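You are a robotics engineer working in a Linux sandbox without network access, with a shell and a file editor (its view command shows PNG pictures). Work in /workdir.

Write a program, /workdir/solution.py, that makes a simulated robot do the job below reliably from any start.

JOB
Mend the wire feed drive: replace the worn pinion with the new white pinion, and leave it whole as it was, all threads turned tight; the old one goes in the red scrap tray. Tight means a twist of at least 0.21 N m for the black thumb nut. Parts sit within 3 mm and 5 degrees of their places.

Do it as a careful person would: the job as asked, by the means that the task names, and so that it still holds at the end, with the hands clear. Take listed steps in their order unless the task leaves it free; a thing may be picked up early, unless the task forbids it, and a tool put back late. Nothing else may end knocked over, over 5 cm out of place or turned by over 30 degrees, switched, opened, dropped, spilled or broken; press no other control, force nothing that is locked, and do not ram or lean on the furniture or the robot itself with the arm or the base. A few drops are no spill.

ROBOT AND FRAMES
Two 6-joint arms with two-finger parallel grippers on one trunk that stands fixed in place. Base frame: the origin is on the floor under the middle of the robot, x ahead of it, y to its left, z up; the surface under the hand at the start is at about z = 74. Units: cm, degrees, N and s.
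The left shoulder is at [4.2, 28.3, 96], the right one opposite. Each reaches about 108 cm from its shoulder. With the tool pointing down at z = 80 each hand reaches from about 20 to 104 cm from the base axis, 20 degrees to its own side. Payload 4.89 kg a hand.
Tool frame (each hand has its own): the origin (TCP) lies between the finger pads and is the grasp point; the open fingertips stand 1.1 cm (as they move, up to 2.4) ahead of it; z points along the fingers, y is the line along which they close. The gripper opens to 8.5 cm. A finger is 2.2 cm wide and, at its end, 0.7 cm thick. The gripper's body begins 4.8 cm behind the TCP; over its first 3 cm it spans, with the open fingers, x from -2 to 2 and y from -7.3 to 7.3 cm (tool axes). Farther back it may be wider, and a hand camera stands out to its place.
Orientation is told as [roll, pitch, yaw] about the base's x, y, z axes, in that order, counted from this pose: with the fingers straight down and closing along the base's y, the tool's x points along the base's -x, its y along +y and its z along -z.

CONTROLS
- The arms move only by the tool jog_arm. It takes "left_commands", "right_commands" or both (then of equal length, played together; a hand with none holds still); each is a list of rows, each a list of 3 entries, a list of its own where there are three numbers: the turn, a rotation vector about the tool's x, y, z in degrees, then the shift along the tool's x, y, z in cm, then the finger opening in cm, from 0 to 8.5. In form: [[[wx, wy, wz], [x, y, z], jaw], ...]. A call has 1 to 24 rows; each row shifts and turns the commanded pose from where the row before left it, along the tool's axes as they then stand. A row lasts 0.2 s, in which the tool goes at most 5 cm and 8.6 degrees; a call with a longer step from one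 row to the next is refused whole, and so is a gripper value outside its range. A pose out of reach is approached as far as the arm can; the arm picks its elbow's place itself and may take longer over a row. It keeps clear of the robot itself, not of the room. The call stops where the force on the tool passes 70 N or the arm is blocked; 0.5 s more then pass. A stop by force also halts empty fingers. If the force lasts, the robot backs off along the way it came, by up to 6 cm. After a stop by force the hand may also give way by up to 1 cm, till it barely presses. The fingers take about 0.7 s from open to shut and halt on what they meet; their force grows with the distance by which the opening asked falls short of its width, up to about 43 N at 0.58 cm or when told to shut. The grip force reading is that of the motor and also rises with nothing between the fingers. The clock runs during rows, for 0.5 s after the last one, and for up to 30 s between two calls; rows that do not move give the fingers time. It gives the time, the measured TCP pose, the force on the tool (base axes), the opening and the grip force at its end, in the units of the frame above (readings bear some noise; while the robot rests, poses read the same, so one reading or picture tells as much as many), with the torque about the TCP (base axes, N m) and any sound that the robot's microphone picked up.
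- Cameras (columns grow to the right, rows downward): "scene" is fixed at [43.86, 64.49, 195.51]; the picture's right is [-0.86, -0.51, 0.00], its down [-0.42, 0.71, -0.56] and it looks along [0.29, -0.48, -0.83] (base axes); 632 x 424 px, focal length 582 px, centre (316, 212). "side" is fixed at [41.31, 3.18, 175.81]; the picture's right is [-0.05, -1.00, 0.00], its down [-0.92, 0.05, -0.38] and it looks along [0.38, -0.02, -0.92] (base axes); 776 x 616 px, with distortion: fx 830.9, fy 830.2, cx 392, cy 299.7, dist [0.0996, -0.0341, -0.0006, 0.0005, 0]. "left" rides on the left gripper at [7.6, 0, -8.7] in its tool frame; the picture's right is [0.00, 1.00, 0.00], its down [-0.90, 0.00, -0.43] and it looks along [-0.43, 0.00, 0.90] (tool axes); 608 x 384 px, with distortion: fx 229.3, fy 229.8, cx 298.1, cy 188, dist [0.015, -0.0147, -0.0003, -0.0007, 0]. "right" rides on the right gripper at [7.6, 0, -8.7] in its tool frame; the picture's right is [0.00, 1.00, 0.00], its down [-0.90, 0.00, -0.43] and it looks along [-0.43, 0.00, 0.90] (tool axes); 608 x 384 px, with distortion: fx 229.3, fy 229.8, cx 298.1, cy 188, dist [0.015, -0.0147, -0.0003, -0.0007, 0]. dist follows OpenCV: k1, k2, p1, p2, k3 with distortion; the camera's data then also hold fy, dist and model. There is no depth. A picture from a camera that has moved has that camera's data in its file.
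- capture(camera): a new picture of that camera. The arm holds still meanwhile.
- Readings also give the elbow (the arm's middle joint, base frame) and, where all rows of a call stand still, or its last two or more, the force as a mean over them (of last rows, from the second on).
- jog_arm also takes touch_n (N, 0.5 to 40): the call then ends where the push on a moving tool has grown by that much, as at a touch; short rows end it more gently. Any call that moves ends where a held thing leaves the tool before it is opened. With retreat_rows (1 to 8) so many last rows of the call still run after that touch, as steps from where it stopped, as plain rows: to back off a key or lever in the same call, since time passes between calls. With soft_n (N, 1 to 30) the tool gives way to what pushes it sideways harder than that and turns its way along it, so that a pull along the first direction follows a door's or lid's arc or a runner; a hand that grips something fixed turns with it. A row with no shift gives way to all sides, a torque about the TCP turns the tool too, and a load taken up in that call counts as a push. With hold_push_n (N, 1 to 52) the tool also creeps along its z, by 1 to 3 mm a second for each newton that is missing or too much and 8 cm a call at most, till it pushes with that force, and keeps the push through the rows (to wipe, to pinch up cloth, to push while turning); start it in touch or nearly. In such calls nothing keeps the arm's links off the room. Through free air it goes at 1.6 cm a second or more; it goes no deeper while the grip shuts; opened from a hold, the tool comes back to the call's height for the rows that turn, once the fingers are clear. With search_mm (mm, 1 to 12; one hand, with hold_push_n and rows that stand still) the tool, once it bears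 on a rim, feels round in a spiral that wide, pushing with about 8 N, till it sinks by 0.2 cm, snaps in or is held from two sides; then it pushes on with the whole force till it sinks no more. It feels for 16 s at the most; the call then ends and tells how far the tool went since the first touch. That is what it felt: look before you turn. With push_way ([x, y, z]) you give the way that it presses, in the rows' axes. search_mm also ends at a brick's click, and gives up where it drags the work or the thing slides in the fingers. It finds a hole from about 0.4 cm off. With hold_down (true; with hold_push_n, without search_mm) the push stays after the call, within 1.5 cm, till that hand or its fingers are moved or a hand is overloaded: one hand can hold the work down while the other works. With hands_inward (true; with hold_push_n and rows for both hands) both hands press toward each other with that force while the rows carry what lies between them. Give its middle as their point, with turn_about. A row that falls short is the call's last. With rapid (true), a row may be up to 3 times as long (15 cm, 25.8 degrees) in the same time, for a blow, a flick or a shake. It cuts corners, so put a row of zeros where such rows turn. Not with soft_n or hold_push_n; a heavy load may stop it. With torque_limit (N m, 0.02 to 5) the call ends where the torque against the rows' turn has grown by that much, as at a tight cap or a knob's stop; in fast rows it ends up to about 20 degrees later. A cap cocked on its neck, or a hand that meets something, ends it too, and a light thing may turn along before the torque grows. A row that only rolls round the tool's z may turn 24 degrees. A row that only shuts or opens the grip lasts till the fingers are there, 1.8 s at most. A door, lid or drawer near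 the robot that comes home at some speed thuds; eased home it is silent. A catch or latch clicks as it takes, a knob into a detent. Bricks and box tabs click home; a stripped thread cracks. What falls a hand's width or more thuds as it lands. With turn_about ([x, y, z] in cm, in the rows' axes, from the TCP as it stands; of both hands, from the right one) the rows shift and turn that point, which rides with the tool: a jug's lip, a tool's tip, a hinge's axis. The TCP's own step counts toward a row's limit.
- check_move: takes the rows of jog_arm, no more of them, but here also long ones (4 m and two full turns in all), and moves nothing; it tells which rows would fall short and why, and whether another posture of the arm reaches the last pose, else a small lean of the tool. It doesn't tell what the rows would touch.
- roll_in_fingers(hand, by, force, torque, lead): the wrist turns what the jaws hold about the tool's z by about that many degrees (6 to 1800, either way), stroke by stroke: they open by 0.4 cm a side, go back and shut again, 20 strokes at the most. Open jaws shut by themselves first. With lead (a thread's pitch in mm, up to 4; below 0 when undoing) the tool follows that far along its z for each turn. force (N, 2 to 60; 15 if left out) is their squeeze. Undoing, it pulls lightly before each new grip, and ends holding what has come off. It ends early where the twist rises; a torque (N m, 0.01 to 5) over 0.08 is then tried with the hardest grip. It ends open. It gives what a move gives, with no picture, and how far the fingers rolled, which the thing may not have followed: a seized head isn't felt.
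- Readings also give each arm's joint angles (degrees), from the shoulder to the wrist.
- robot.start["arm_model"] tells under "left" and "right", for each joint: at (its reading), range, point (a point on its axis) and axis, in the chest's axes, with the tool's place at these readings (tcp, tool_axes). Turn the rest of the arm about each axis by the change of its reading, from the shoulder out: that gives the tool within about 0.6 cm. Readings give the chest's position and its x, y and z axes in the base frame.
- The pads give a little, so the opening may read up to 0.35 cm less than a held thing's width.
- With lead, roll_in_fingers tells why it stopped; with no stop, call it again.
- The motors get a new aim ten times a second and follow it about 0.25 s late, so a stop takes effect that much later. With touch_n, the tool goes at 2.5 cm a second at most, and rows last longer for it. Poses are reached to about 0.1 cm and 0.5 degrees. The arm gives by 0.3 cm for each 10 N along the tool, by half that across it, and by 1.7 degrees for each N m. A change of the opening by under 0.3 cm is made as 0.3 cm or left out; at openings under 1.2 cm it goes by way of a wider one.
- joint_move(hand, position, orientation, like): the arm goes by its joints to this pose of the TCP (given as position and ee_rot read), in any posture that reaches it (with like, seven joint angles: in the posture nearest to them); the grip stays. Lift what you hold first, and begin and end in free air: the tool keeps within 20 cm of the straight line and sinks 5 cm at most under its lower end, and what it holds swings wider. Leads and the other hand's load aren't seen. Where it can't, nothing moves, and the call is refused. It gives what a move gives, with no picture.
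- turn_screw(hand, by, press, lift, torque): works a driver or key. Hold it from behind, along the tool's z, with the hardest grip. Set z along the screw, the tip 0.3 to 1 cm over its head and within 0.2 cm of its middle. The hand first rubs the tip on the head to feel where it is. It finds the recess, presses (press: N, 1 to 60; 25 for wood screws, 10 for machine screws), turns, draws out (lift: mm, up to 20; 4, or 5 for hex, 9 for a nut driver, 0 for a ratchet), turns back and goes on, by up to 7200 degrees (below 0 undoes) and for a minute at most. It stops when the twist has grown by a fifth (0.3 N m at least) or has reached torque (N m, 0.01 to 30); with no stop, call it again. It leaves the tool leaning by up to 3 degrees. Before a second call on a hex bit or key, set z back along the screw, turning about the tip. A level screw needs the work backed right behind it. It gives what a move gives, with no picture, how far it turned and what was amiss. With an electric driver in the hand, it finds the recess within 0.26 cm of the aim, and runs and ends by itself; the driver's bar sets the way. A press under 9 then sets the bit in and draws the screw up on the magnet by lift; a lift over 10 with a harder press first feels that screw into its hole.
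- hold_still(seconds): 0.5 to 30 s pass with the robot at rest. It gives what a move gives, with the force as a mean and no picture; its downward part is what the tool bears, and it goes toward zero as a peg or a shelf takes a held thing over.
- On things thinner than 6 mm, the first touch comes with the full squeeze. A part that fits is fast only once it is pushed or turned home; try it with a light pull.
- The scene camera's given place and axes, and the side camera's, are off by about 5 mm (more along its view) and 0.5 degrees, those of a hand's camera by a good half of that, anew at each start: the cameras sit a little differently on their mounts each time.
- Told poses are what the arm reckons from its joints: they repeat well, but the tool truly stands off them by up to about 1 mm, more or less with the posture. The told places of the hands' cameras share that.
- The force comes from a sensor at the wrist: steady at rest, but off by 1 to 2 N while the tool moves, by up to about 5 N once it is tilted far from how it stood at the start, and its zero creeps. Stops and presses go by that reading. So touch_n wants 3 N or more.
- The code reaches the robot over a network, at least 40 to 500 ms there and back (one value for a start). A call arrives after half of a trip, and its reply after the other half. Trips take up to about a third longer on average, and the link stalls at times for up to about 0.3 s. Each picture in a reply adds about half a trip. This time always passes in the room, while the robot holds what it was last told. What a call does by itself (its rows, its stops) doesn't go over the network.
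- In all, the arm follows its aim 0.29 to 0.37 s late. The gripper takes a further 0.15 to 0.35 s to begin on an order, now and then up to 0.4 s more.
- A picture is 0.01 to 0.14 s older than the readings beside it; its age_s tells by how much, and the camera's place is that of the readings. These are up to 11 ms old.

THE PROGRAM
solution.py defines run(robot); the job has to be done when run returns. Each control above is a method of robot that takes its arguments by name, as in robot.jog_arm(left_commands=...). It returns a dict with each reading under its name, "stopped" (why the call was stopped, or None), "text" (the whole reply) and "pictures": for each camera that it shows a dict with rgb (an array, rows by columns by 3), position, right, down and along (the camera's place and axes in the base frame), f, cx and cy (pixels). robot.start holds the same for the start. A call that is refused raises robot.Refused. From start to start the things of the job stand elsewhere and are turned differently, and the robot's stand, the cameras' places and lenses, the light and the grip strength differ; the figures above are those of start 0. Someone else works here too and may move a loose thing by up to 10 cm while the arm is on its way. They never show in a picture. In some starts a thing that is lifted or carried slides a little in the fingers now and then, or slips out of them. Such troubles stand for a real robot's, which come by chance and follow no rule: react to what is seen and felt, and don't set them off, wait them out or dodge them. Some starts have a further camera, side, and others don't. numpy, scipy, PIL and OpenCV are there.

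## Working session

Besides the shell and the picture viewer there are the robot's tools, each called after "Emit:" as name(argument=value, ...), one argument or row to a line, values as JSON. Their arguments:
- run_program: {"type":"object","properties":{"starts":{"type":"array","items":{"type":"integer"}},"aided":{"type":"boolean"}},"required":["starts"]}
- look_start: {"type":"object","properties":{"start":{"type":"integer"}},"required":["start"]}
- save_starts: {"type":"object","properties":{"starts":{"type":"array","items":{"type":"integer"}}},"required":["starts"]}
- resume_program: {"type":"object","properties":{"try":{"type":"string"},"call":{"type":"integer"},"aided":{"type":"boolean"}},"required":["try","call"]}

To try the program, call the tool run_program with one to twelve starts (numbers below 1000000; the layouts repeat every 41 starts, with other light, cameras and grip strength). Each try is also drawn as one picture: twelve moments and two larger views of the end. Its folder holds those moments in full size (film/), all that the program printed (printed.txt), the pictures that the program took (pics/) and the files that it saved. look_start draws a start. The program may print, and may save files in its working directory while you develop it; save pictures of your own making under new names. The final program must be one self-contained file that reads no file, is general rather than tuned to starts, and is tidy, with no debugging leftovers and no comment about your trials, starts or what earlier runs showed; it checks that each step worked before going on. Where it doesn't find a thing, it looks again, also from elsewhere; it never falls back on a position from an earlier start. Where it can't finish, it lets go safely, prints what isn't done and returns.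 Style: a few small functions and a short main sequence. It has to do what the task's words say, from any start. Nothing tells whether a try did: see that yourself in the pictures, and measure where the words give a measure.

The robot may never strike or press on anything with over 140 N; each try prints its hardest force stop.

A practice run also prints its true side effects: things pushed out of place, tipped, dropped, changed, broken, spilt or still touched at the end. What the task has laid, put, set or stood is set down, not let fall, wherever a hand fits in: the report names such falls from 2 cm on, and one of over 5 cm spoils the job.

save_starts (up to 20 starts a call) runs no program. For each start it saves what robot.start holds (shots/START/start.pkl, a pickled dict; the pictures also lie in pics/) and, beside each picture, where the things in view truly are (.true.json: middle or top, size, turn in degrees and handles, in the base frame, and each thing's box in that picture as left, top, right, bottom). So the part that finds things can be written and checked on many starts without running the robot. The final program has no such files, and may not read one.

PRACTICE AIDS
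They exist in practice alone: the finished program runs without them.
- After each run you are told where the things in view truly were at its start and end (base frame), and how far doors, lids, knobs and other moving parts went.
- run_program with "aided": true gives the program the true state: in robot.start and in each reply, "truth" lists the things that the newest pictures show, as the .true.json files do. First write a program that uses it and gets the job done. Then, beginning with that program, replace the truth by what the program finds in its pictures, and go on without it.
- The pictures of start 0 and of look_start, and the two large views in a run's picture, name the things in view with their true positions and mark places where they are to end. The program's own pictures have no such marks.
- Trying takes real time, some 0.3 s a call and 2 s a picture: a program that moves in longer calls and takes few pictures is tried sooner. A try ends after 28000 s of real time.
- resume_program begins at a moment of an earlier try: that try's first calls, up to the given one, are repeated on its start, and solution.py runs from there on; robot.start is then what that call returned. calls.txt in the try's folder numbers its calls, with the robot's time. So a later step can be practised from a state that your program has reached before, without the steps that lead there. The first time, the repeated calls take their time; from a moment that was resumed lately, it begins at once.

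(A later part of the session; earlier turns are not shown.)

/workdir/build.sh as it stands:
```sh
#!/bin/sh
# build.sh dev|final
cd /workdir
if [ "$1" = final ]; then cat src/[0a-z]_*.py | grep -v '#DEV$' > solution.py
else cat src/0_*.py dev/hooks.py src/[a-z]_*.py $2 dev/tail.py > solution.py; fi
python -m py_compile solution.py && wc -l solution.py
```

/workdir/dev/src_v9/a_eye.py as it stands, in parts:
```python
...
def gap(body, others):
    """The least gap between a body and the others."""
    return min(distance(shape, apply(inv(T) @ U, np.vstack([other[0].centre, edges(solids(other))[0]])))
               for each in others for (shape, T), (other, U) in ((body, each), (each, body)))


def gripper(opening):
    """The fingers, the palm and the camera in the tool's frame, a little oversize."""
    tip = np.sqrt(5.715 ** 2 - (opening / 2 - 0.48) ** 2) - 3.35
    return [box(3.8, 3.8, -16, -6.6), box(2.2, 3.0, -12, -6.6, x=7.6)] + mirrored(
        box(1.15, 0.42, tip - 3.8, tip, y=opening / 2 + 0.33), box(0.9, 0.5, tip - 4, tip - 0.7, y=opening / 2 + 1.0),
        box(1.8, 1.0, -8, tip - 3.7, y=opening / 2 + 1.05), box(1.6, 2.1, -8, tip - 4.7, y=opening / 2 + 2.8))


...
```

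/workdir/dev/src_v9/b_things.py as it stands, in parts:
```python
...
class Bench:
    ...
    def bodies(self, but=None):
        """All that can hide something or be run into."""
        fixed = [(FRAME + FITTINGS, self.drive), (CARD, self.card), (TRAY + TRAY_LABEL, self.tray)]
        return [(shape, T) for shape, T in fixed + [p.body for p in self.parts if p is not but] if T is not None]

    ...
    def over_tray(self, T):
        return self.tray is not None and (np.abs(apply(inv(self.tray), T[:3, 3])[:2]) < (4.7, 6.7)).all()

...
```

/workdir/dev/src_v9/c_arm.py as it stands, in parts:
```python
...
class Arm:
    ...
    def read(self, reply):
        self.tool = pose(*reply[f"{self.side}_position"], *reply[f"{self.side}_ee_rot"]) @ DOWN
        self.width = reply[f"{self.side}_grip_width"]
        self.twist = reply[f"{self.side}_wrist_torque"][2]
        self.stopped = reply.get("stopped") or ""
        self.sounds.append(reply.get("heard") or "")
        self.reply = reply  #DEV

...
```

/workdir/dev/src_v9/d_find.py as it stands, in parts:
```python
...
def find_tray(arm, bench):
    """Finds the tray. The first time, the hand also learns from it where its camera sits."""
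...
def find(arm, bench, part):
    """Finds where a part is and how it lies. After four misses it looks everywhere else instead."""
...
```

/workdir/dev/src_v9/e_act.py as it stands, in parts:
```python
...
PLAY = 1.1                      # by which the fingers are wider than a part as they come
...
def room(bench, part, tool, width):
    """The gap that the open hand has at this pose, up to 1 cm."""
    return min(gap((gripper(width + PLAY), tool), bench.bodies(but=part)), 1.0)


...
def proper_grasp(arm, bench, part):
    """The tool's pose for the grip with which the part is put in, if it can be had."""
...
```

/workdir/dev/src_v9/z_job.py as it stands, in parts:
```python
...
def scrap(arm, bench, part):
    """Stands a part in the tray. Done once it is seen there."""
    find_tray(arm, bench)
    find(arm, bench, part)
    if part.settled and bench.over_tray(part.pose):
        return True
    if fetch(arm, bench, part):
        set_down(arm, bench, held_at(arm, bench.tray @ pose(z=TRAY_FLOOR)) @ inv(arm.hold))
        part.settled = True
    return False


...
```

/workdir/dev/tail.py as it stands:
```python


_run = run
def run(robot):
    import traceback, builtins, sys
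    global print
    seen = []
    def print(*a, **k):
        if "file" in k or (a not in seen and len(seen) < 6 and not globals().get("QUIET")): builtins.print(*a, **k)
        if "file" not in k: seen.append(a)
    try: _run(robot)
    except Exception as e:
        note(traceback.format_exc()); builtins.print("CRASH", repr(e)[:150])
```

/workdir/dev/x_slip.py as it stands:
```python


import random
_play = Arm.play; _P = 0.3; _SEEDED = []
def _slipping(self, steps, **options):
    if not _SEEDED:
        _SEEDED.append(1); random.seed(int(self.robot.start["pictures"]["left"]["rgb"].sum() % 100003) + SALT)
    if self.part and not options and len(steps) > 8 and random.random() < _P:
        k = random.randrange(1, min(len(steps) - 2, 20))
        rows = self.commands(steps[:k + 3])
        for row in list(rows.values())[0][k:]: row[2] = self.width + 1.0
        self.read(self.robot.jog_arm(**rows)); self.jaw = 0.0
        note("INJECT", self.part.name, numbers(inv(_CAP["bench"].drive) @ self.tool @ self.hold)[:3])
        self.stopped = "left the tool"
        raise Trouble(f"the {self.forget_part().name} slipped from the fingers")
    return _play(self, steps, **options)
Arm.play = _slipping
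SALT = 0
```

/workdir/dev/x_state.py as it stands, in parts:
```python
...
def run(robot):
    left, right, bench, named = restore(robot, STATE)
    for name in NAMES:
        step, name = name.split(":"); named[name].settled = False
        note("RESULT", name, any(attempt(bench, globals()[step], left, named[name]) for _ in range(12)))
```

```bash
cd /workdir; grep -v "^ *[0-9.]* *\. [lr]" runs/039_start260/log.txt | grep -v "guess" | cut -c1-170 | sed -n 1,400p | grep -v "view" | head -260
```

```text
   0.0 == find_drive []
   4.9 drive_in [(229, array([71.77,  0.2 , 74.07,  0.  ,  0.  , -0.69]))]
  23.1 calibrate [72.06  0.03 74.    0.    0.    0.13] [-0.07  0.04 -0.19 -0.05  0.06 -0.24] 1757.4331693102379 2320.523991542833
  32.1 calibrate [72.06  0.03 73.95  0.    0.    0.13] [-0.07  0.01 -0.15 -0.05  0.06 -0.24] 1758.7628310468895 2320.4749996392134
  34.8 == find_tray []
  42.2 tray [ 74.78 -32.07  73.95   0.     0.     0.07]
  59.4 calibrate [ 74.99 -32.02  73.95   0.     0.     0.16] [-0.02  0.24  0.1   0.49 -0.08 -0.18] 630.145747563637 847.004232640415
  59.4 == find ['white pinion']
  74.7 found white pinion [-3.61 14.34  0.05  0.    0.   18.79] tilt 0
  74.7 == take_off ['right thumb nut']
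 167.3 unscrewed 2162.0015707976563
 181.2 set down right thumb nut height 0.01
 184.2 == take_off ['right thumb nut']
 189.9 found right thumb nut [-19.94   3.95   0.05   0.     0.    -0.13] tilt 0
 189.9 == take_off ['left thumb nut']
 292.7 unscrewed 2431.002967119186
 306.8 set down left thumb nut height 0.08
 310.1 == take_off ['left thumb nut']
 315.9 found left thumb nut [-27.93   4.     0.05   0.     0.    -0.13] tilt 0
 315.9 == take_off ['bearing bar']
 333.6 INJECT bearing bar [-10.1   -4.33   5.41]
 333.6 TROUBLE the bearing bar slipped from the fingers [-10.09  -4.34   7.95   0.2   -0.1   90.07]
 341.9 == take_off ['bearing bar']
 348.1 found bearing bar [-8.65 -3.65  0.05  0.    0.   -2.97] tilt 0
 348.1 == take_off ['right feed roller']
 382.5 set down right feed roller height 0.01
 385.5 == take_off ['right feed roller']
 393.4 found right feed roller [-13.9   10.01   0.05   0.     0.    -0.13] tilt 0
 393.4 == take_off ['left feed roller']
 419.5 TROUBLE the left feed roller slipped from the fingers [-23.98  12.06   8.42   0.1    0.    89.87]
 423.0 == take_off ['left feed roller']
 430.2 found left feed roller [-23.97  12.16   0.07   0.     0.    -0.13] tilt 0
 430.2 == take_off ['wire guide']
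 458.9 set down wire guide height 0.04
 461.9 == take_off ['wire guide']
 467.8 found wire guide [-20.07  -3.98   0.05   0.     0.    -0.01] tilt 0
 467.8 == take_off ['cap']
 497.1 set down cap height 0.0
 500.2 == take_off ['cap']
 508.2 found cap [-17.96  17.97   0.05   0.     0.    -0.13] tilt 0
 508.2 == take_off ['worn pinion']
 536.9 set down worn pinion height -0.18
 540.2 == take_off ['worn pinion']
 548.1 found worn pinion [-15.94 -12.07   0.05   0.     0.    -0.13] tilt 0
 548.1 == put_on ['white pinion']
 557.5 found white pinion [-3.61 14.34  0.05  0.    0.   18.75] tilt 0
 579.8 insert white pinion (np.float64(0.0), np.float64(0.0)) height 0.06 
 583.1 == put_on ['white pinion']
 589.2 found white pinion [-0.02 -0.05  7.2   0.    0.   15.08] tilt 0
 589.2 == put_on ['cap']
 603.8 found cap [-17.98  17.96   0.05   0.     0.    -0.13] tilt 0
 623.0 insert cap (np.float64(0.0), np.float64(0.0)) height 0.11 
 625.2 cap ['', '', 'snap'] -0.09958955350906251
 628.3 == put_on ['cap']
 634.4 found cap [-0.05 -0.01  9.1   0.    0.   -0.  ] tilt 0
 634.4 == put_on ['wire guide']
 641.5 found wire guide [-20.07  -3.99   0.05   0.     0.    -0.13] tilt 0
 661.1 insert wire guide (np.float64(0.0), np.float64(0.0)) height 0.28 
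 664.4 == put_on ['wire guide']
 669.2 found wire guide [3.46 0.01 8.   0.   0.   0.22] tilt 0
 669.2 == put_on ['left feed roller']
 676.7 found left feed roller [-23.96  12.16   0.06   0.     0.    -0.13] tilt 0
 700.7 insert left feed roller (np.float64(0.0), np.float64(0.0)) height 0.06 
 703.8 == put_on ['left feed roller']
 709.9 found left feed roller [-0.01  3.17  7.96  0.    0.   -0.  ] tilt 0
 709.9 == put_on ['right feed roller']
 726.7 found right feed roller [-13.89  10.01   0.05   0.     0.    -0.13] tilt 0
 741.6 TROUBLE the right feed roller slipped from the fingers [-11.56   7.75   8.34   0.3   -0.1   89.97]
 745.0 == put_on ['right feed roller']
 751.2 found right feed roller [-13.91  10.23   0.05   0.     0.    -0.13] tilt 0
 773.9 insert right feed roller (np.float64(0.0), np.float64(0.0)) height 0.05 
 777.0 == put_on ['right feed roller']
 783.1 found right feed roller [-0.02 -3.22  7.96  0.    0.   -0.  ] tilt 0
 783.1 == put_on ['bearing bar']
 797.9 found bearing bar [-8.67 -3.67  0.05  0.    0.   -3.05] tilt 0
 806.5 slide out bearing bar [63.4  -3.65 77.38  0.    0.    0.  ] [-4.7   1.71]
 837.7 == put_on ['bearing bar']
 843.6 found bearing bar [-13.24  -2.02   0.03   0.     0.    -2.78] tilt 0
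 859.9 INJECT bearing bar [-3.97 -0.55 12.63]
 859.9 TROUBLE the bearing bar slipped from the fingers [-3.98 -0.58 15.08 -0.3  -0.2  89.27]
 866.2 == put_on ['bearing bar']
 872.4 found bearing bar [ -7.94  -0.55   1.55 -30.71 -90.     0.  ] tilt 90
 880.7 slide out bearing bar [63.69 -0.28 79.38  0.    0.    0.  ] [-3.83  3.21]
 909.0 == put_on ['bearing bar']
 914.8 found bearing bar [-10.09   1.24   0.04   0.     0.   149.2 ] tilt 0
 924.8 turn up bearing bar 80 [ 61.03   0.36  76.81   0.   -30.    59.33] 3.0 [  0.   0.   0.  -0. -30.  90.]
 943.8 INJECT bearing bar [-11.37   5.49   4.5 ]
 943.8 TROUBLE the bearing bar slipped from the fingers [-12.12   4.53   7.19  -0.2  -30.1   69.17]
 949.3 == put_on ['bearing bar']
 955.1 found bearing bar [-10.89   1.62   0.05   0.     0.   -38.96] tilt 0
 965.0 turn up bearing bar 4 [ 60.99   1.41  76.78  -0.   -15.    51.17] 3.0 [  0.   0.   0.   0. -15.  90.]
 976.0 INJECT bearing bar [-12.93   9.82   4.52]
 976.0 TROUBLE the bearing bar slipped from the fingers [-12.99   9.57   7.27  -0.1  -14.9   76.87]
 981.9 == put_on ['bearing bar']
 999.0 found bearing bar [-11.81   5.84   0.04   0.     0.   -24.62] tilt 0
1022.5 INJECT bearing bar [ 0.    0.01 13.75]
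1022.5 TROUBLE the bearing bar slipped from the fingers [ 0.02  0.02 16.12  0.4  -0.1  90.27]
1029.0 == put_on ['bearing bar']
1054.4 found bearing bar [-12.16   2.59   0.05   0.     0.    29.  ] tilt 0
1071.5 INJECT bearing bar [-8.68  1.79  8.13]
1071.5 TROUBLE the bearing bar slipped from the fingers [ -8.7    1.84  10.68   0.1    0.1  110.67]
1076.8 == put_on ['bearing bar']
1083.4 found bearing bar [  -7.89    2.92    1.55 -153.48  -90.      0.  ] tilt 90
1090.0 slide out bearing bar [64.61  3.16 79.38  0.    0.    0.  ] [-4.7   1.71]
1119.3 == put_on ['bearing bar']
1125.0 found bearing bar [ -12.37    4.62    1.54 -153.59  -90.      0.  ] tilt 90
1134.4 turn up bearing bar 52 [ 60.12   4.85  76.87   0.     0.   116.54] 1.0 [  0.   0.   0. -30.   0.  90.]
1147.9 INJECT bearing bar [-14.    14.02   5.85]
1147.9 TROUBLE the bearing bar slipped from the fingers [-14.23  13.94   7.25 -29.9   -0.2   89.87]
1154.6 == put_on ['bearing bar']
1161.8 found bearing bar [ -10.19   13.45    0.03    0.      0.   -166.9 ] tilt 0
1178.0 INJECT bearing bar [-8.45 11.13  8.12]
1178.0 TROUBLE the bearing bar slipped from the fingers [ -8.45  11.15  10.57   0.1   -0.2  100.97]
1183.4 == put_on ['bearing bar']
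1189.8 found bearing bar [  -9.08   11.64    0.05    0.      0.   -162.96] tilt 0
1215.1 insert bearing bar (np.float64(0.0), np.float64(0.0)) height 0.07 
1217.9 == put_on ['bearing bar']
1224.0 found bearing bar [ 0.03  0.01 10.42  0.    0.   -0.03] tilt 0
1224.0 == put_on ['left thumb nut']
1234.8 found left thumb nut [-27.93   4.02   0.05   0.     0.    -0.13] tilt 0
1253.0 insert left thumb nut (np.float64(0.0), np.float64(0.0)) height 0.72 
1261.6 stroke 290  0.06 2.81 88.57 0.6274627958731429
1271.5 stroke 580  0.04 2.69 88.45 0.5336432908269586
1281.4 stroke 870  0.04 2.81 88.37 0.439824149392507
1291.0 stroke 1161  0.02 2.64 88.22 0.34586617967201505
1301.0 stroke 1451  0.05 2.81 88.26 0.25187294231197654
1316.2 stroke 1741  0.03 2.64 88.16 0.15815754333090126
1332.4 stroke 2031  -0.01 2.81 88.14 0.06444214434982598
1348.7 stroke 2321  0.09 2.64 87.87 2.395964789059235e-05
1356.4 stroke 2353 stopped in row 3 (left hand): the torque -0.17 2.81 87.98 2.395964789059235e-05
1372.6   twist [0.   0.   0.07 0.26 0.24 0.26 0.33 0.44 0.42] 0.4 grip 46.8
1375.2 == put_on ['left thumb nut']
1382.0 found left thumb nut [-0.01  3.18 11.39  0.    0.   -0.  ] tilt 0
1382.0 == put_on ['right thumb nut']
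1392.1 found right thumb nut [-19.95   3.94   0.05   0.     0.    -0.13] tilt 0
1408.9 insert right thumb nut (np.float64(0.0), np.float64(0.0)) height 0.82 
1417.8 stroke 290  0.05 2.69 88.71 0.7214440047490882
1427.5 stroke 580  0.05 2.81 88.69 0.6276589189123598
1437.4 stroke 870  0.05 2.69 88.47 0.5338739542794855
1447.3 stroke 1160  0.06 2.81 88.41 0.4402278785388205
1457.2 stroke 1450  0.03 2.69 88.32 0.34644315631659595
1466.9 stroke 1740  0.05 2.81 88.21 0.252623590668307
1482.0 stroke 2030  0.04 2.69 88.08 0.15890831289053153
1497.0 stroke 2320  0.1 2.81 88.11 0.06526247955720521
1505.0 stroke 2351 stopped in row 3 (left hand): the torque -0.21 2.69 88.05 0.06243130217460191
1525.7   twist [ 0.    0.    0.13 -0.12  0.09  0.28  0.22  0.37  0.28  0.35  0.4   0.54] 0.43 grip 46.3
1528.5 == put_on ['right thumb nut']
1535.1 found right thumb nut [-0.01 -3.21 11.4   0.    0.   -0.  ] tilt 0
1535.1 == scrap ['worn pinion']
1547.1 tray [ 74.84 -32.16  73.95   0.     0.     0.02]
1554.2 found worn pinion [-15.95 -12.07   0.05   0.     0.    -0.13] tilt 0
1565.1 INJECT worn pinion [  2.63 -32.24   4.59]
1565.1 TROUBLE the worn pinion slipped from the fingers [  2.63 -32.21   7.95  -0.1    0.2   89.97]
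1572.3 == scrap ['worn pinion']
1576.1 tray [ 74.81 -32.18  73.95   0.     0.     0.14]
1592.7 found worn pinion [  5.72 -28.22   0.46   0.     0.    -0.13] tilt 0
1599.8 turn up worn pinion 99 [ 78.2  -28.17  76.99   0.     0.    90.  ] 2.84 [  0.   0.   0.   0.   0. -90.]
1642.8 set down worn pinion height 0.45
1645.8 == scrap ['worn pinion']
1650.2 tray None
1652.8 tray None
1656.2 tray None
1659.1 tray [ 60.91 -20.29  73.95   0.     0.     0.1 ]
1665.4 found worn pinion [-14.14 -23.85   0.45   0.     0.    -0.13] tilt 0
1683.1 INJECT worn pinion [-13.36 -22.99   4.44]
1683.1 TROUBLE the worn pinion slipped from the fingers [-13.44 -23.     7.56  -0.4   -0.3   22.27]
1688.7 == scrap ['worn pinion']
1690.8 tray [ 60.93 -20.22  73.95   0.     0.     0.71]
1697.0 found worn pinion [-14.07 -23.63   0.36   0.     0.    -0.13] tilt 0
1715.1 INJECT worn pinion [-12.37 -21.67   4.41]
1715.1 TROUBLE the worn pinion slipped from the fingers [-12.36 -21.66   7.62   0.     0.    52.77]
1722.0 == scrap ['worn pinion']
1724.7 tray [ 60.9  -20.23  73.95   0.     0.    -0.03]
1731.2 found worn pinion [-12.41 -21.65   0.35   0.     0.    -0.13] tilt 0
1751.5 set down worn pinion height -0.03
1754.5 == scrap ['worn pinion']
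1758.9 tray [ 60.96 -20.23  73.95   0.     0.    -0.22]
1764.1 found worn pinion [-11.24 -20.21   0.45   0.     0.    -0.13] tilt 0
1773.0 END 0
```

View /workdir/runs/039_start260/film.png

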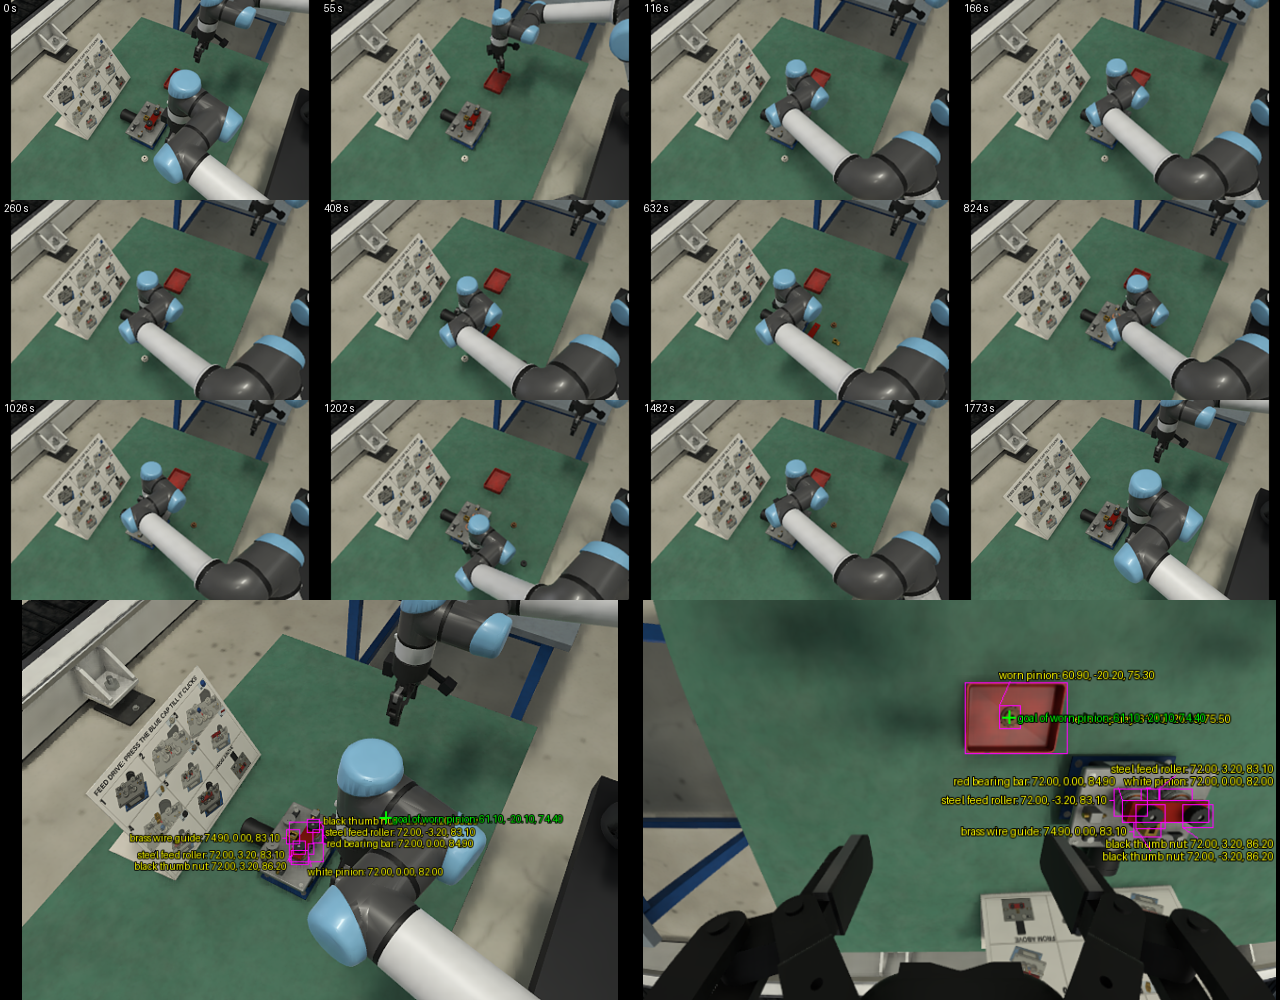

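```bash
cd /workdir; awk '$1>=1565 && $1<=1650' runs/039_start260/log.txt | cut -c1-190; awk '$1>=914 && $1<=980' runs/039_start260/log.txt | cut -c1-190
```

```text
1565.1       . r [ 56.12 -12.07  77.37   0.2   -0.3   90.1 ] w 1.8 F [-0.3, 0.2, 0.1] T 0.01   
1565.1 INJECT worn pinion [  2.63 -32.24   4.59]
1565.1 TROUBLE the worn pinion slipped from the fingers [  2.63 -32.21   7.95  -0.1    0.2   89.97]
1570.4       . r [ 74.83 -32.16  81.87  -0.2    0.3   90.1 ] w 3.91 F [-0.3, 0.2, -0.6] T 0.0   
1572.3       . r [ 74.82 -32.16  91.48  -0.2    0.3   90.1 ] w 3.91 F [-0.2, 0.4, -0.6] T 0.01   
1572.3 == scrap ['worn pinion']
1576.1       . r [ 66.84 -32.27 105.96   0.1  -15.2   -0.1 ] w 8.52 F [0.2, 1.3, 0.3] T -0.06   
1576.1 view 108
1576.1 tray [ 74.81 -32.18  73.95   0.     0.     0.14]
1580.0       . r [ 74.72 -27.14  83.9    0.     0.    -0.2 ] w 8.47 F [0.0, 0.8, -0.2] T -0.01   
1580.0 view 109
1582.7       . r [ 74.79 -37.22  83.94   0.     0.     0.3 ] w 8.52 F [-1.0, 0.6, -0.9] T 0.0   
1582.7 view 110
1582.7   guess worn pinion score 104 found 0.75 n 52 colour 0.96 tilt 0 [  5.72 -28.23   0.45   0.     0.    -0.13] of 16
1582.7   guess worn pinion score 46 found 0.55 n 20 colour 0.90 tilt 180 [  5.18 -28.14   2.34 180.     0.   179.87] of 16
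1582.7   guess worn pinion score 40 found 0.53 n 15 colour 0.90 tilt 114 [   4.77  -28.32    2.07 -180.     66.   -156.85] of 16
1582.7   guess truth white pinion [-0.06 -0.03  8.05] yaw -42.0 tilt 0
1582.7   guess truth worn pinion [  5.68 -28.25   1.35] yaw -90.0 tilt 0
1590.2       . r [ 77.88 -23.13  83.95   0.2    0.3   -0.2 ] w 8.47 F [0.3, 0.1, 0.2] T 0.01   
1590.2 view 111
1592.7       . r [ 77.84 -33.23  84.05  -0.2   -0.1    0.3 ] w 8.47 F [-0.3, 1.3, 0.1] T -0.01   
1592.7 view 112
1592.7   guess worn pinion score 60 found 0.60 n 23 colour 0.96 tilt 0 [  5.72 -28.22   0.46   0.     0.    -0.13] of 10
1592.7   guess worn pinion score 21 found 0.45 n 7 colour 0.89 tilt 162 [  5.61 -28.27   2.39 178.7  -17.59 179.87] of 10
1592.7   guess worn pinion score 20 found 0.46 n 4 colour 0.83 tilt 180 [  5.69 -28.23   2.35 180.     0.   179.87] of 10
1592.7   guess truth white pinion [-0.06 -0.03  8.05] yaw -42.0 tilt 0
1592.7   guess truth worn pinion [  5.68 -28.25   1.35] yaw -90.0 tilt 0
1592.7 found worn pinion [  5.72 -28.22   0.46   0.     0.    -0.13] tilt 0
1599.8       . r [56.11  0.11 99.4   0.   -0.1   0.  ] w 8.52 F [0.1, 0.2, -0.1] T -0.01   
1599.8 view 113
1599.8 turn up worn pinion 99 [ 78.2  -28.17  76.99   0.     0.    90.  ] 2.84 [  0.   0.   0.   0.   0. -90.]
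1614.5       . r [ 78.25 -28.17  90.13   0.     0.    90.  ] w 4.01 F [-0.3, 0.4, -0.1] T 0.01   
1620.2       . r [ 78.22 -28.15  82.94   0.     0.    90.  ] w 4.01 F [0.1, 0.5, 0.1] T 0.0 {'touch_n': 8}  
1625.2       . r [ 78.22 -28.14  76.93   0.     0.    90.  ] w 4.01 F [-0.1, 0.5, -0.2] T -0.01 {'touch_n': 8}  
1631.1       . r [ 78.22 -28.15  76.97   0.1   -0.2   90.  ] w 3.24 F [-0.7, 1.1, 0.8] T -0.01   
1637.1       . r [ 58.64 -24.11  80.81  -0.2   -0.5  -82.3 ] w 3.24 F [-0.2, 0.7, -2.3] T -0.01   
1638.8       . r [ 57.76 -23.96  80.8   -0.1   -0.1  -90.2 ] w 3.24 F [-0.8, 0.6, -2.7] T -0.02   
1642.8       . r [ 57.77 -24.01  76.98   0.2   -0.1  -90.1 ] w 3.24 F [-1.0, 0.9, 0.5] T -0.02 {'touch_n': 4} stopped in row 16 (right hand): the force on the tool change 
1642.8 set down worn pinion height 0.45
1644.3       . r [ 57.77 -24.02  76.98   0.2   -0.1  -90.1 ] w 4.32 F [-0.6, 0.4, 0.1] T -0.01   
1645.8       . r [ 57.75 -23.97  80.02   0.2   -0.1  -90.1 ] w 4.32 F [-0.7, 0.4, -0.2] T 0.0   
1645.8 == scrap ['worn pinion']
 914.8       . l [57.31 -2.29 83.95 -0.3  -0.1   0.1 ] w 8.52 F [0.5, 0.1, -0.3] T 0.01   
 914.8 view 69
 914.8   guess bearing bar score 279 found 0.83 n 155 colour 0.90 tilt 0 [-10.09   1.24   0.04   0.     0.   149.2 ] of 10
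 914.8   guess bearing bar score 117 found 0.61 n 79 colour 0.84 tilt 0 [ -9.43   2.39   0.08   0.2   -0.24 -30.69] of 10
 914.8   guess bearing bar score 37 found 0.36 n 34 colour 0.91 tilt 90 [-11.24   1.89   1.56 147.61 -90.     0.  ] of 10
 914.8   guess truth red bearing bar [-10.06   1.19   0.55] yaw -121.0 tilt 180
 914.8 found bearing bar [-10.09   1.24   0.04   0.     0.   149.2 ] tilt 0
 924.8       . l [56.07 -0.02 99.48  0.   -0.1   0.1 ] w 8.52 F [0.7, 0.0, -0.8] T 0.0   
 924.8 view 70
 924.8 turn up bearing bar 80 [ 61.03   0.36  76.81   0.   -30.    59.33] 3.0 [  0.   0.   0.  -0. -30.  90.]
 931.5       . l [ 57.61  -5.4   88.34   0.4  -30.    59.1 ] w 4.13 F [0.3, 0.3, 0.4] T 0.04   
 937.2       . l [ 59.43  -2.3   82.12  -0.3  -30.2   59.4 ] w 4.13 F [0.5, -0.1, 1.0] T 0.06 {'touch_n': 8}  
 942.3       . l [ 61.08   0.43  76.69  -0.3  -30.2   59.5 ] w 4.13 F [0.7, -0.1, 0.2] T 0.09 {'touch_n': 8}  
 943.8       . l [ 61.07   0.41  76.71  -0.4  -30.2   59.5 ] w 3.0 F [0.9, 0.1, 1.1] T 0.09   
 943.8 INJECT bearing bar [-11.37   5.49   4.5 ]
 943.8 TROUBLE the bearing bar slipped from the fingers [-12.12   4.53   7.19  -0.2  -30.1   69.17]
 947.2       . l [ 59.93   4.58  81.08  -0.1  -30.2   69.2 ] w 5.09 F [0.8, -0.4, 0.2] T 0.09   
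 949.3       . l [ 59.93   4.6   91.5   -0.1  -30.1   69.2 ] w 5.09 F [0.7, 0.2, -0.4] T 0.05   
 949.3 == put_on ['bearing bar']
 952.6       . l [60.67 10.51 91.4  -0.1  -0.2   0.2 ] w 8.47 F [0.1, 0.7, -0.9] T 0.03   
 952.6 view 71
 955.1       . l [60.65  0.5  91.44 -0.1   0.3  -0.2 ] w 8.47 F [1.1, 0.4, 0.1] T 0.01   
 955.1 view 72
 955.1   guess bearing bar score 238 found 0.87 n 130 colour 0.92 tilt 0 [-10.89   1.62   0.05   0.     0.   -38.96] of 10
 955.1   guess bearing bar score 76 found 0.54 n 43 colour 0.70 tilt 0 [ -9.     3.95   0.05   0.     0.   -38.86] of 10
 955.1   guess bearing bar score 12 found 0.39 n 14 colour 0.89 tilt 90 [-11.22   1.86   1.55 -38.8  -90.     0.  ] of 10
 955.1   guess truth red bearing bar [-10.96   1.59   0.55] yaw -129.0 tilt 180
 955.1 found bearing bar [-10.89   1.62   0.05   0.     0.   -38.96] tilt 0
 965.0       . l [56.04 -0.02 99.43  0.1  -0.2   0.3 ] w 8.47 F [1.0, 0.4, -0.3] T 0.01   
 965.0 view 73
 965.0 turn up bearing bar 4 [ 60.99   1.41  76.78  -0.   -15.    51.17] 3.0 [  0.   0.   0.   0. -15.  90.]
 972.1       . l [ 60.77   1.05  78.36   0.   -14.8   51.3 ] w 4.08 F [0.9, -0.3, 0.0] T 0.08   
 974.3       . l [ 60.98   1.45  76.75   0.   -14.8   51.3 ] w 4.08 F [0.1, -0.4, -0.6] T 0.04 {'touch_n': 8}  
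 976.0       . l [ 60.97   1.44  76.75  -0.1  -15.3   51.3 ] w 3.0 F [0.6, -0.2, -0.2] T 0.06   
 976.0 INJECT bearing bar [-12.93   9.82   4.52]
 976.0 TROUBLE the bearing bar slipped from the fingers [-12.99   9.57   7.27  -0.1  -14.9   76.87]
 979.8       . l [ 59.05   9.58  81.2   -0.1  -15.    77.  ] w 5.09 F [0.8, -0.1, 0.4] T 0.04   
```

```bash
cd /workdir; python - <<'E'
import re
p='src/e_act.py'; s=open(p).read()
old='''    """The gap that the open hand has at this pose, up to 1 cm."""
    return min(gap((gripper(width + PLAY), tool), bench.bodies(but=part)), 1.0)
'''
new='''    """The gap that the open hand has at this pose, up to 1 cm; below zero too if it would shut on something else."""
    wide, narrow = (gap((gripper(opening), tool), bench.bodies(but=part)) for opening in (width + PLAY, width))
    return min(wide, narrow + 0.15, 1.0)
'''
assert old in s; open(p,'w').write(s.replace(old,new))
p='src/z_job.py'; s=open(p).read()
old='''    """Stands a part in the tray. Done once it is seen there."""
    find_tray(arm, bench)
    find(arm, bench, part)
    if part.settled and bench.over_tray(part.pose):
'''
new='''    """Stands a part in the tray. Done once it is seen there; if it slipped in, it is set anew where the hand fits."""
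    find_tray(arm, bench)
    find(arm, bench, part)
    if bench.over_tray(part.pose) and (part.settled or proper_grasp(arm, bench, part) is None):
'''
assert old in s; open(p,'w').write(s.replace(old,new))
E
sed -i 's/note("RESULT", name, any(attempt(bench, globals()\[step\], left, named\[name\]) for _ in range(12)))/arm = left\n        if step.startswith("R"): step, arm = step[1:], right; right.correction = left.correction\n        note("RESULT", name, any(attempt(bench, globals()[step], arm, named[name]) for _ in range(12 if step != "hand_over" else 2)))/' dev/x_resume.py; cat dev/x_resume.py; cd dev; python mkres.py 039_start260 108 'Rhand_over:worn pinion' 'Rscrap:worn pinion'; cd ..; ./build.sh dev dev/x_state.py; cat dev/t28.py
```

```text
def restore(robot, state):
    left, right = Arm(robot, "left"), Arm(robot, "right")
    left.other, right.other = right, left
    old, new = make_parts()
    bench = Bench([*old, new]); watch(robot, bench)
    bench.drive, bench.tray, left.correction = np.array(state["drive"]), np.array(state["tray"]), np.array(state["correction"])
    bench.card = np.array(state["card"])
    for part in bench.parts:
        T = state["poses"][part.name]
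        part.pose = None if T is None else np.array(T)
        part.settled = T is not None and bench.over_seat(part) < 0.3
    return left, right, bench, {p.name: p for p in bench.parts}

def run(robot):
    left, right, bench, named = restore(robot, STATE)
    for name in NAMES:
        step, name = name.split(":"); named[name].settled = False
        arm = left
        if step.startswith("R"): step, arm = step[1:], right; right.correction = left.correction
        note("RESULT", name, any(attempt(bench, globals()[step], arm, named[name]) for _ in range(12 if step != "hand_over" else 2)))
call 657
1310 solution.py
from lib import *
import time
for run,n,name in [('034_start246',41,'wire guide'),('036_start246',11,'wire guide'),('028_start227',60,'bearing bar'),('033_start236',66,'bearing bar'),('033_start233',53,'wire guide'),('033_start240',53,'cap')]:
    b=bench_at(run,n); p=b.named[name]; t0=time.time()
    R=sorted([(200*max(0,.5-room(b,p,t,w))+a,w,a,t) for t,w,a in any_grasps(p)],key=lambda r:r[0])
    _,w,a,g=R[0]; t1=time.time()
    low, high = bounds(*p.body)
    tools = [hand_pose(*(low + high)[:2] / 2, high[2] + FINGERTIPS, yaw) @ pose(x=shift) for shift, yaw in product((0, -0.5, 0.5), (0, 90, -90))]
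    tool = max(tools, key=lambda tool: room(b, p, tool, 0))
    s=way_out(b,p,tool,g,w)
    print(run,name,numbers(inv(b.drive)@p.pose).round(1),'room %.2f awk %.0f'%(room(b,p,g,w),a),'slide',s[:2,3].round(1),'room after %.2f'%room(b,p,s@g,w),'t %.1f %.1f'%(t1-t0,time.time()-t1))
```

Emit:
resume_program(
  try="039_start260",
  call=657,
  aided=true,
)

```text
start 260: the program ran to its end; ended at 1736 s after 67 calls; force stops 0; side effects: none; picture: runs/040_start260/film.png
truly, at the start (base frame, cm): white pinion middle [68.4, 14.3, 74.9], turned 178.0 degrees; brass wire guide middle [74.8, 0.0, 83.1], turned -90.0 degrees; red bearing bar middle [72.0, 0.0, 84.9], turned -90.0 degrees; steel feed roller middle [72.0, 3.2, 83.1], turned -90.0 degrees; steel feed roller middle [72.0, -3.2, 83.1], turned -90.0 degrees; black thumb nut middle [72.0, 3.2, 86.2], turned -90.0 degrees; black thumb nut middle [72.0, -3.2, 86.2], turned -90.0 degrees; worn pinion middle [72.0, 0.0, 82.0], turned -90.0 degrees; scrap top [75.0, -32.0, 74.4], turned -90.0 degrees; red scrap tray middle [75.0, -32.0, 75.5], turned -90.0 degrees
truly, at the end (base frame, cm): white pinion middle [72.0, 0.0, 82.0], turned -42.0 degrees; brass wire guide middle [74.9, 0.0, 83.1], turned -90.0 degrees; red bearing bar middle [72.0, 0.0, 84.9], turned -90.0 degrees; steel feed roller middle [72.0, 3.2, 83.1], turned -91.0 degrees; steel feed roller middle [72.0, -3.2, 83.1], turned -89.0 degrees; black thumb nut middle [72.0, 3.2, 86.2], turned 15.0 degrees; black thumb nut middle [72.0, -3.2, 86.2], turned 108.0 degrees; worn pinion middle [74.7, -32.2, 75.3], turned 151.0 degrees; scrap top [75.0, -32.0, 74.4], turned -90.0 degrees; red scrap tray middle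 [75.0, -32.0, 75.5], turned -90.0 degrees
```

```bash
cd /workdir; grep -v "guess\|view" runs/040_start260/log.txt | cut -c1-190; cd dev; python t28.py
```

```text
   0.0 == hand_over ['worn pinion']
1579.7       . r [56.03 -0.05 99.48  0.1   0.1   0.3 ] w 8.47 F [-0.3, 0.4, -0.2] T -0.01   
1584.8       . r [ 74.75 -27.19  83.96  -0.1    0.    -0.1 ] w 8.47 F [0.2, 0.4, 0.0] T 0.01   
1587.3       . r [ 74.71 -37.21  83.87   0.1    0.     0.  ] w 8.47 F [-0.7, 0.4, -0.2] T 0.0   
1595.0       . r [ 77.83 -23.19  84.01   0.1    0.     0.  ] w 8.47 F [0.2, 0.8, 0.0] T 0.0   
1597.4       . r [ 77.85 -33.16  83.98   0.1    0.     0.  ] w 8.47 F [-0.2, 1.1, -0.4] T 0.0   
1597.4 found worn pinion [  5.73 -28.23   0.45   0.     0.    -0.13] tilt 0
1604.8       . r [56.05  0.05 99.34  0.    0.    0.  ] w 8.52 F [0.6, 0.0, -0.6] T -0.01   
1604.8 turn up worn pinion 117 [ 77.25 -28.54  77.78   0.     0.    30.  ] 1.84 [  0.   0.   0.   0.   0. -90.]
1630.5       . r [ 77.31 -28.49  90.17  -0.1    0.    29.8 ] w 3.0 F [-0.3, 0.8, 0.3] T 0.0   
1636.2       . r [ 77.28 -28.49  83.2   -0.1    0.1   29.8 ] w 3.0 F [-0.2, 1.0, 0.5] T 0.0 {'touch_n': 8}  
1640.8       . r [ 77.31 -28.52  77.97  -0.1    0.1   30.3 ] w 3.0 F [-1.1, 0.5, -0.4] T 0.01 {'touch_n': 8}  
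1642.5       . r [ 77.31 -28.51  78.01  -0.1    0.1   30.3 ] w 1.87 F [-0.7, 0.5, 0.3] T 0.0   
1647.9       . r [ 58.17 -23.22  82.04   0.1   -0.1  -90.1 ] w 1.87 F [-0.4, 0.7, -0.1] T 0.0   
1652.2       . r [ 58.12 -23.24  77.6    0.1   -0.1  -90.1 ] w 1.87 F [-0.7, 0.9, 0.6] T 0.0 {'touch_n': 4} stopped in row 17 (right hand): the force on the tool change 
1652.2 set down worn pinion height 0.27
1653.5       . r [ 58.12 -23.24  77.6    0.1   -0.1  -90.1 ] w 2.95 F [-0.8, 0.5, 0.2] T 0.0   
1655.0       . r [ 58.12 -23.23  80.61   0.1   -0.1  -90.1 ] w 2.95 F [-0.5, -0.2, -0.5] T -0.01   
1655.0 == hand_over ['worn pinion']
1659.3       . r [56.13 -0.13 99.55 -0.1   0.2  -0.2 ] w 8.52 F [0.3, 0.3, -0.6] T 0.0   
1663.6       . r [ 58.28 -18.76  83.84   0.2   -0.2    0.3 ] w 8.52 F [-0.5, 0.5, -0.1] T -0.01   
1666.1       . r [ 58.17 -28.88  83.95   0.1    0.2   -0.2 ] w 8.52 F [0.1, 1.0, -0.4] T -0.01   
1666.1 found worn pinion [-14.01 -23.76   0.05   0.     0.    -0.13] tilt 0
1673.6       . r [ 58.03 -23.75  79.33  -0.1    0.1   90.3 ] w 2.95 F [-0.6, 0.7, 0.1] T 0.01   
1675.9       . r [ 58.03 -23.75  77.24  -0.1    0.1   89.8 ] w 2.95 F [-0.2, 1.0, 0.1] T 0.0 {'touch_n': 8}  
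1677.5       . r [ 58.03 -23.75  77.26  -0.1    0.1   89.8 ] w 1.87 F [-0.2, 0.6, 0.7] T -0.01   
1681.6       . r [58.12 -4.   81.76  0.1  -0.1  90.2 ] w 1.87 F [0.0, 0.4, -0.5] T -0.01   
1685.9       . r [58.15 -4.   77.26  0.1  -0.1  90.3 ] w 1.87 F [-0.6, 0.9, 0.2] T 0.02 {'touch_n': 4} stopped in row 18 (right hand): the force on the tool change 
1685.9 set down worn pinion height 0.07
1687.5       . r [58.15 -4.   77.26  0.1  -0.1  90.3 ] w 2.95 F [-0.2, 0.8, -0.4] T 0.01   
1689.0       . r [58.13 -3.99 80.26  0.1  -0.1  90.3 ] w 2.95 F [0.6, 0.7, -0.7] T -0.02   
1689.0 RESULT worn pinion False
1689.0 == scrap ['worn pinion']
1693.3       . r [ 66.63 -32.14 106.04  -0.   -15.2   -0.2 ] w 8.52 F [0.2, 0.7, 0.4] T -0.01   
1693.3 tray [ 74.76 -32.17  73.95   0.     0.     0.05]
1698.3       . r [58.18  0.94 83.9  -0.1   0.2  -0.2 ] w 8.52 F [-0.5, 1.3, -0.3] T 0.01   
1700.7       . r [58.12 -9.06 83.88  0.1  -0.2   0.3 ] w 8.52 F [-0.3, 0.2, -0.2] T -0.01   
1700.7 found worn pinion [-13.94  -3.99   0.05   0.     0.    -0.13] tilt 0
1708.4       . r [58.18 -3.93 79.28  0.    0.   89.8 ] w 3.0 F [0.0, 1.3, 0.2] T 0.01   
1710.7       . r [58.09 -3.96 77.37  0.    0.   89.8 ] w 3.0 F [-0.1, 0.9, 0.0] T 0.0 {'touch_n': 8}  
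1712.2       . r [58.09 -3.96 77.4  -0.1   0.   90.3 ] w 1.87 F [-0.5, 0.9, 0.5] T 0.0   
1717.3       . r [ 74.67 -32.27  81.8   -0.2    0.3   89.9 ] w 1.87 F [-0.2, 1.1, -0.6] T -0.02   
1721.2       . r [ 74.73 -32.14  77.8    0.1   -0.2   89.9 ] w 1.87 F [0.2, 0.4, -0.1] T 0.01 {'touch_n': 4} stopped in row 16 (right hand): the force on the tool change 
1721.2 set down worn pinion height 0.08
1722.7       . r [ 74.73 -32.14  77.8    0.1   -0.2   89.9 ] w 2.95 F [0.1, 0.4, 0.0] T 0.0   
1724.2       . r [ 74.69 -32.13  80.76   0.1   -0.2   89.9 ] w 2.95 F [-0.7, 0.7, -1.1] T -0.01   
1724.2 == scrap ['worn pinion']
1728.5       . r [ 66.86 -32.18 105.96  -0.1  -15.     0.3 ] w 8.52 F [0.2, 0.3, 0.2] T -0.02   
1728.5 tray [ 74.79 -32.17  73.95   0.     0.     0.6 ]
1732.6       . r [ 74.66 -27.19  83.94   0.3    0.    -0.2 ] w 8.52 F [0.5, 0.8, -0.2] T 0.0   
1735.1       . r [ 74.69 -37.15  84.02  -0.3    0.1   -0.1 ] w 8.52 F [-0.4, 0.9, -0.3] T -0.01   
1735.1 found worn pinion [  2.6  -32.21   0.45   0.     0.    -0.13] tilt 0
1735.1 RESULT worn pinion True
034_start246 wire guide [  2.7   2.3   9.4 180.    0.  170.8] room -0.32 awk 4 slide [0.3 1.5] room after -0.01 t 17.8 7.5
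036_start246 wire guide [   2.7    2.3    9.4 -180.     0.   171.1] room -0.31 awk 4 slide [0.3 1.5] room after 0.00 t 17.5 7.4
028_start227 bearing bar [ -7.5  -1.1   0.    0.    0.  -20.7] room -1.92 awk 0 slide [-5.  0.] room after 0.91 t 4.2 8.2
033_start236 bearing bar [-6.6  1.  -0.   0.   0.  -2.8] room -2.11 awk 0 slide [-5.  0.] room after 0.05 t 4.2 7.8
033_start233 wire guide [   1.4    2.3    9.6 -176.4   32.  -177.6] room 0.14 awk 30 slide [1.5 2.6] room after 0.77 t 19.3 8.2
033_start240 cap [ -11.9   -1.3    0.9 -120.3   90.     0. ] room 0.45 awk 11 slide [ 1.5 -2.6] room after 0.67 t 18.9 7.8<sys>:0: UserWarning: Gimbal lock detected. Setting third angle to zero since it is not possible to uniquely determine all angles.
```

```bash
cd /workdir; rm -rf dev/src_v10; cp -r src dev/src_v10; ./build.sh dev dev/x_slip.py
```

```text
1303 solution.py
```

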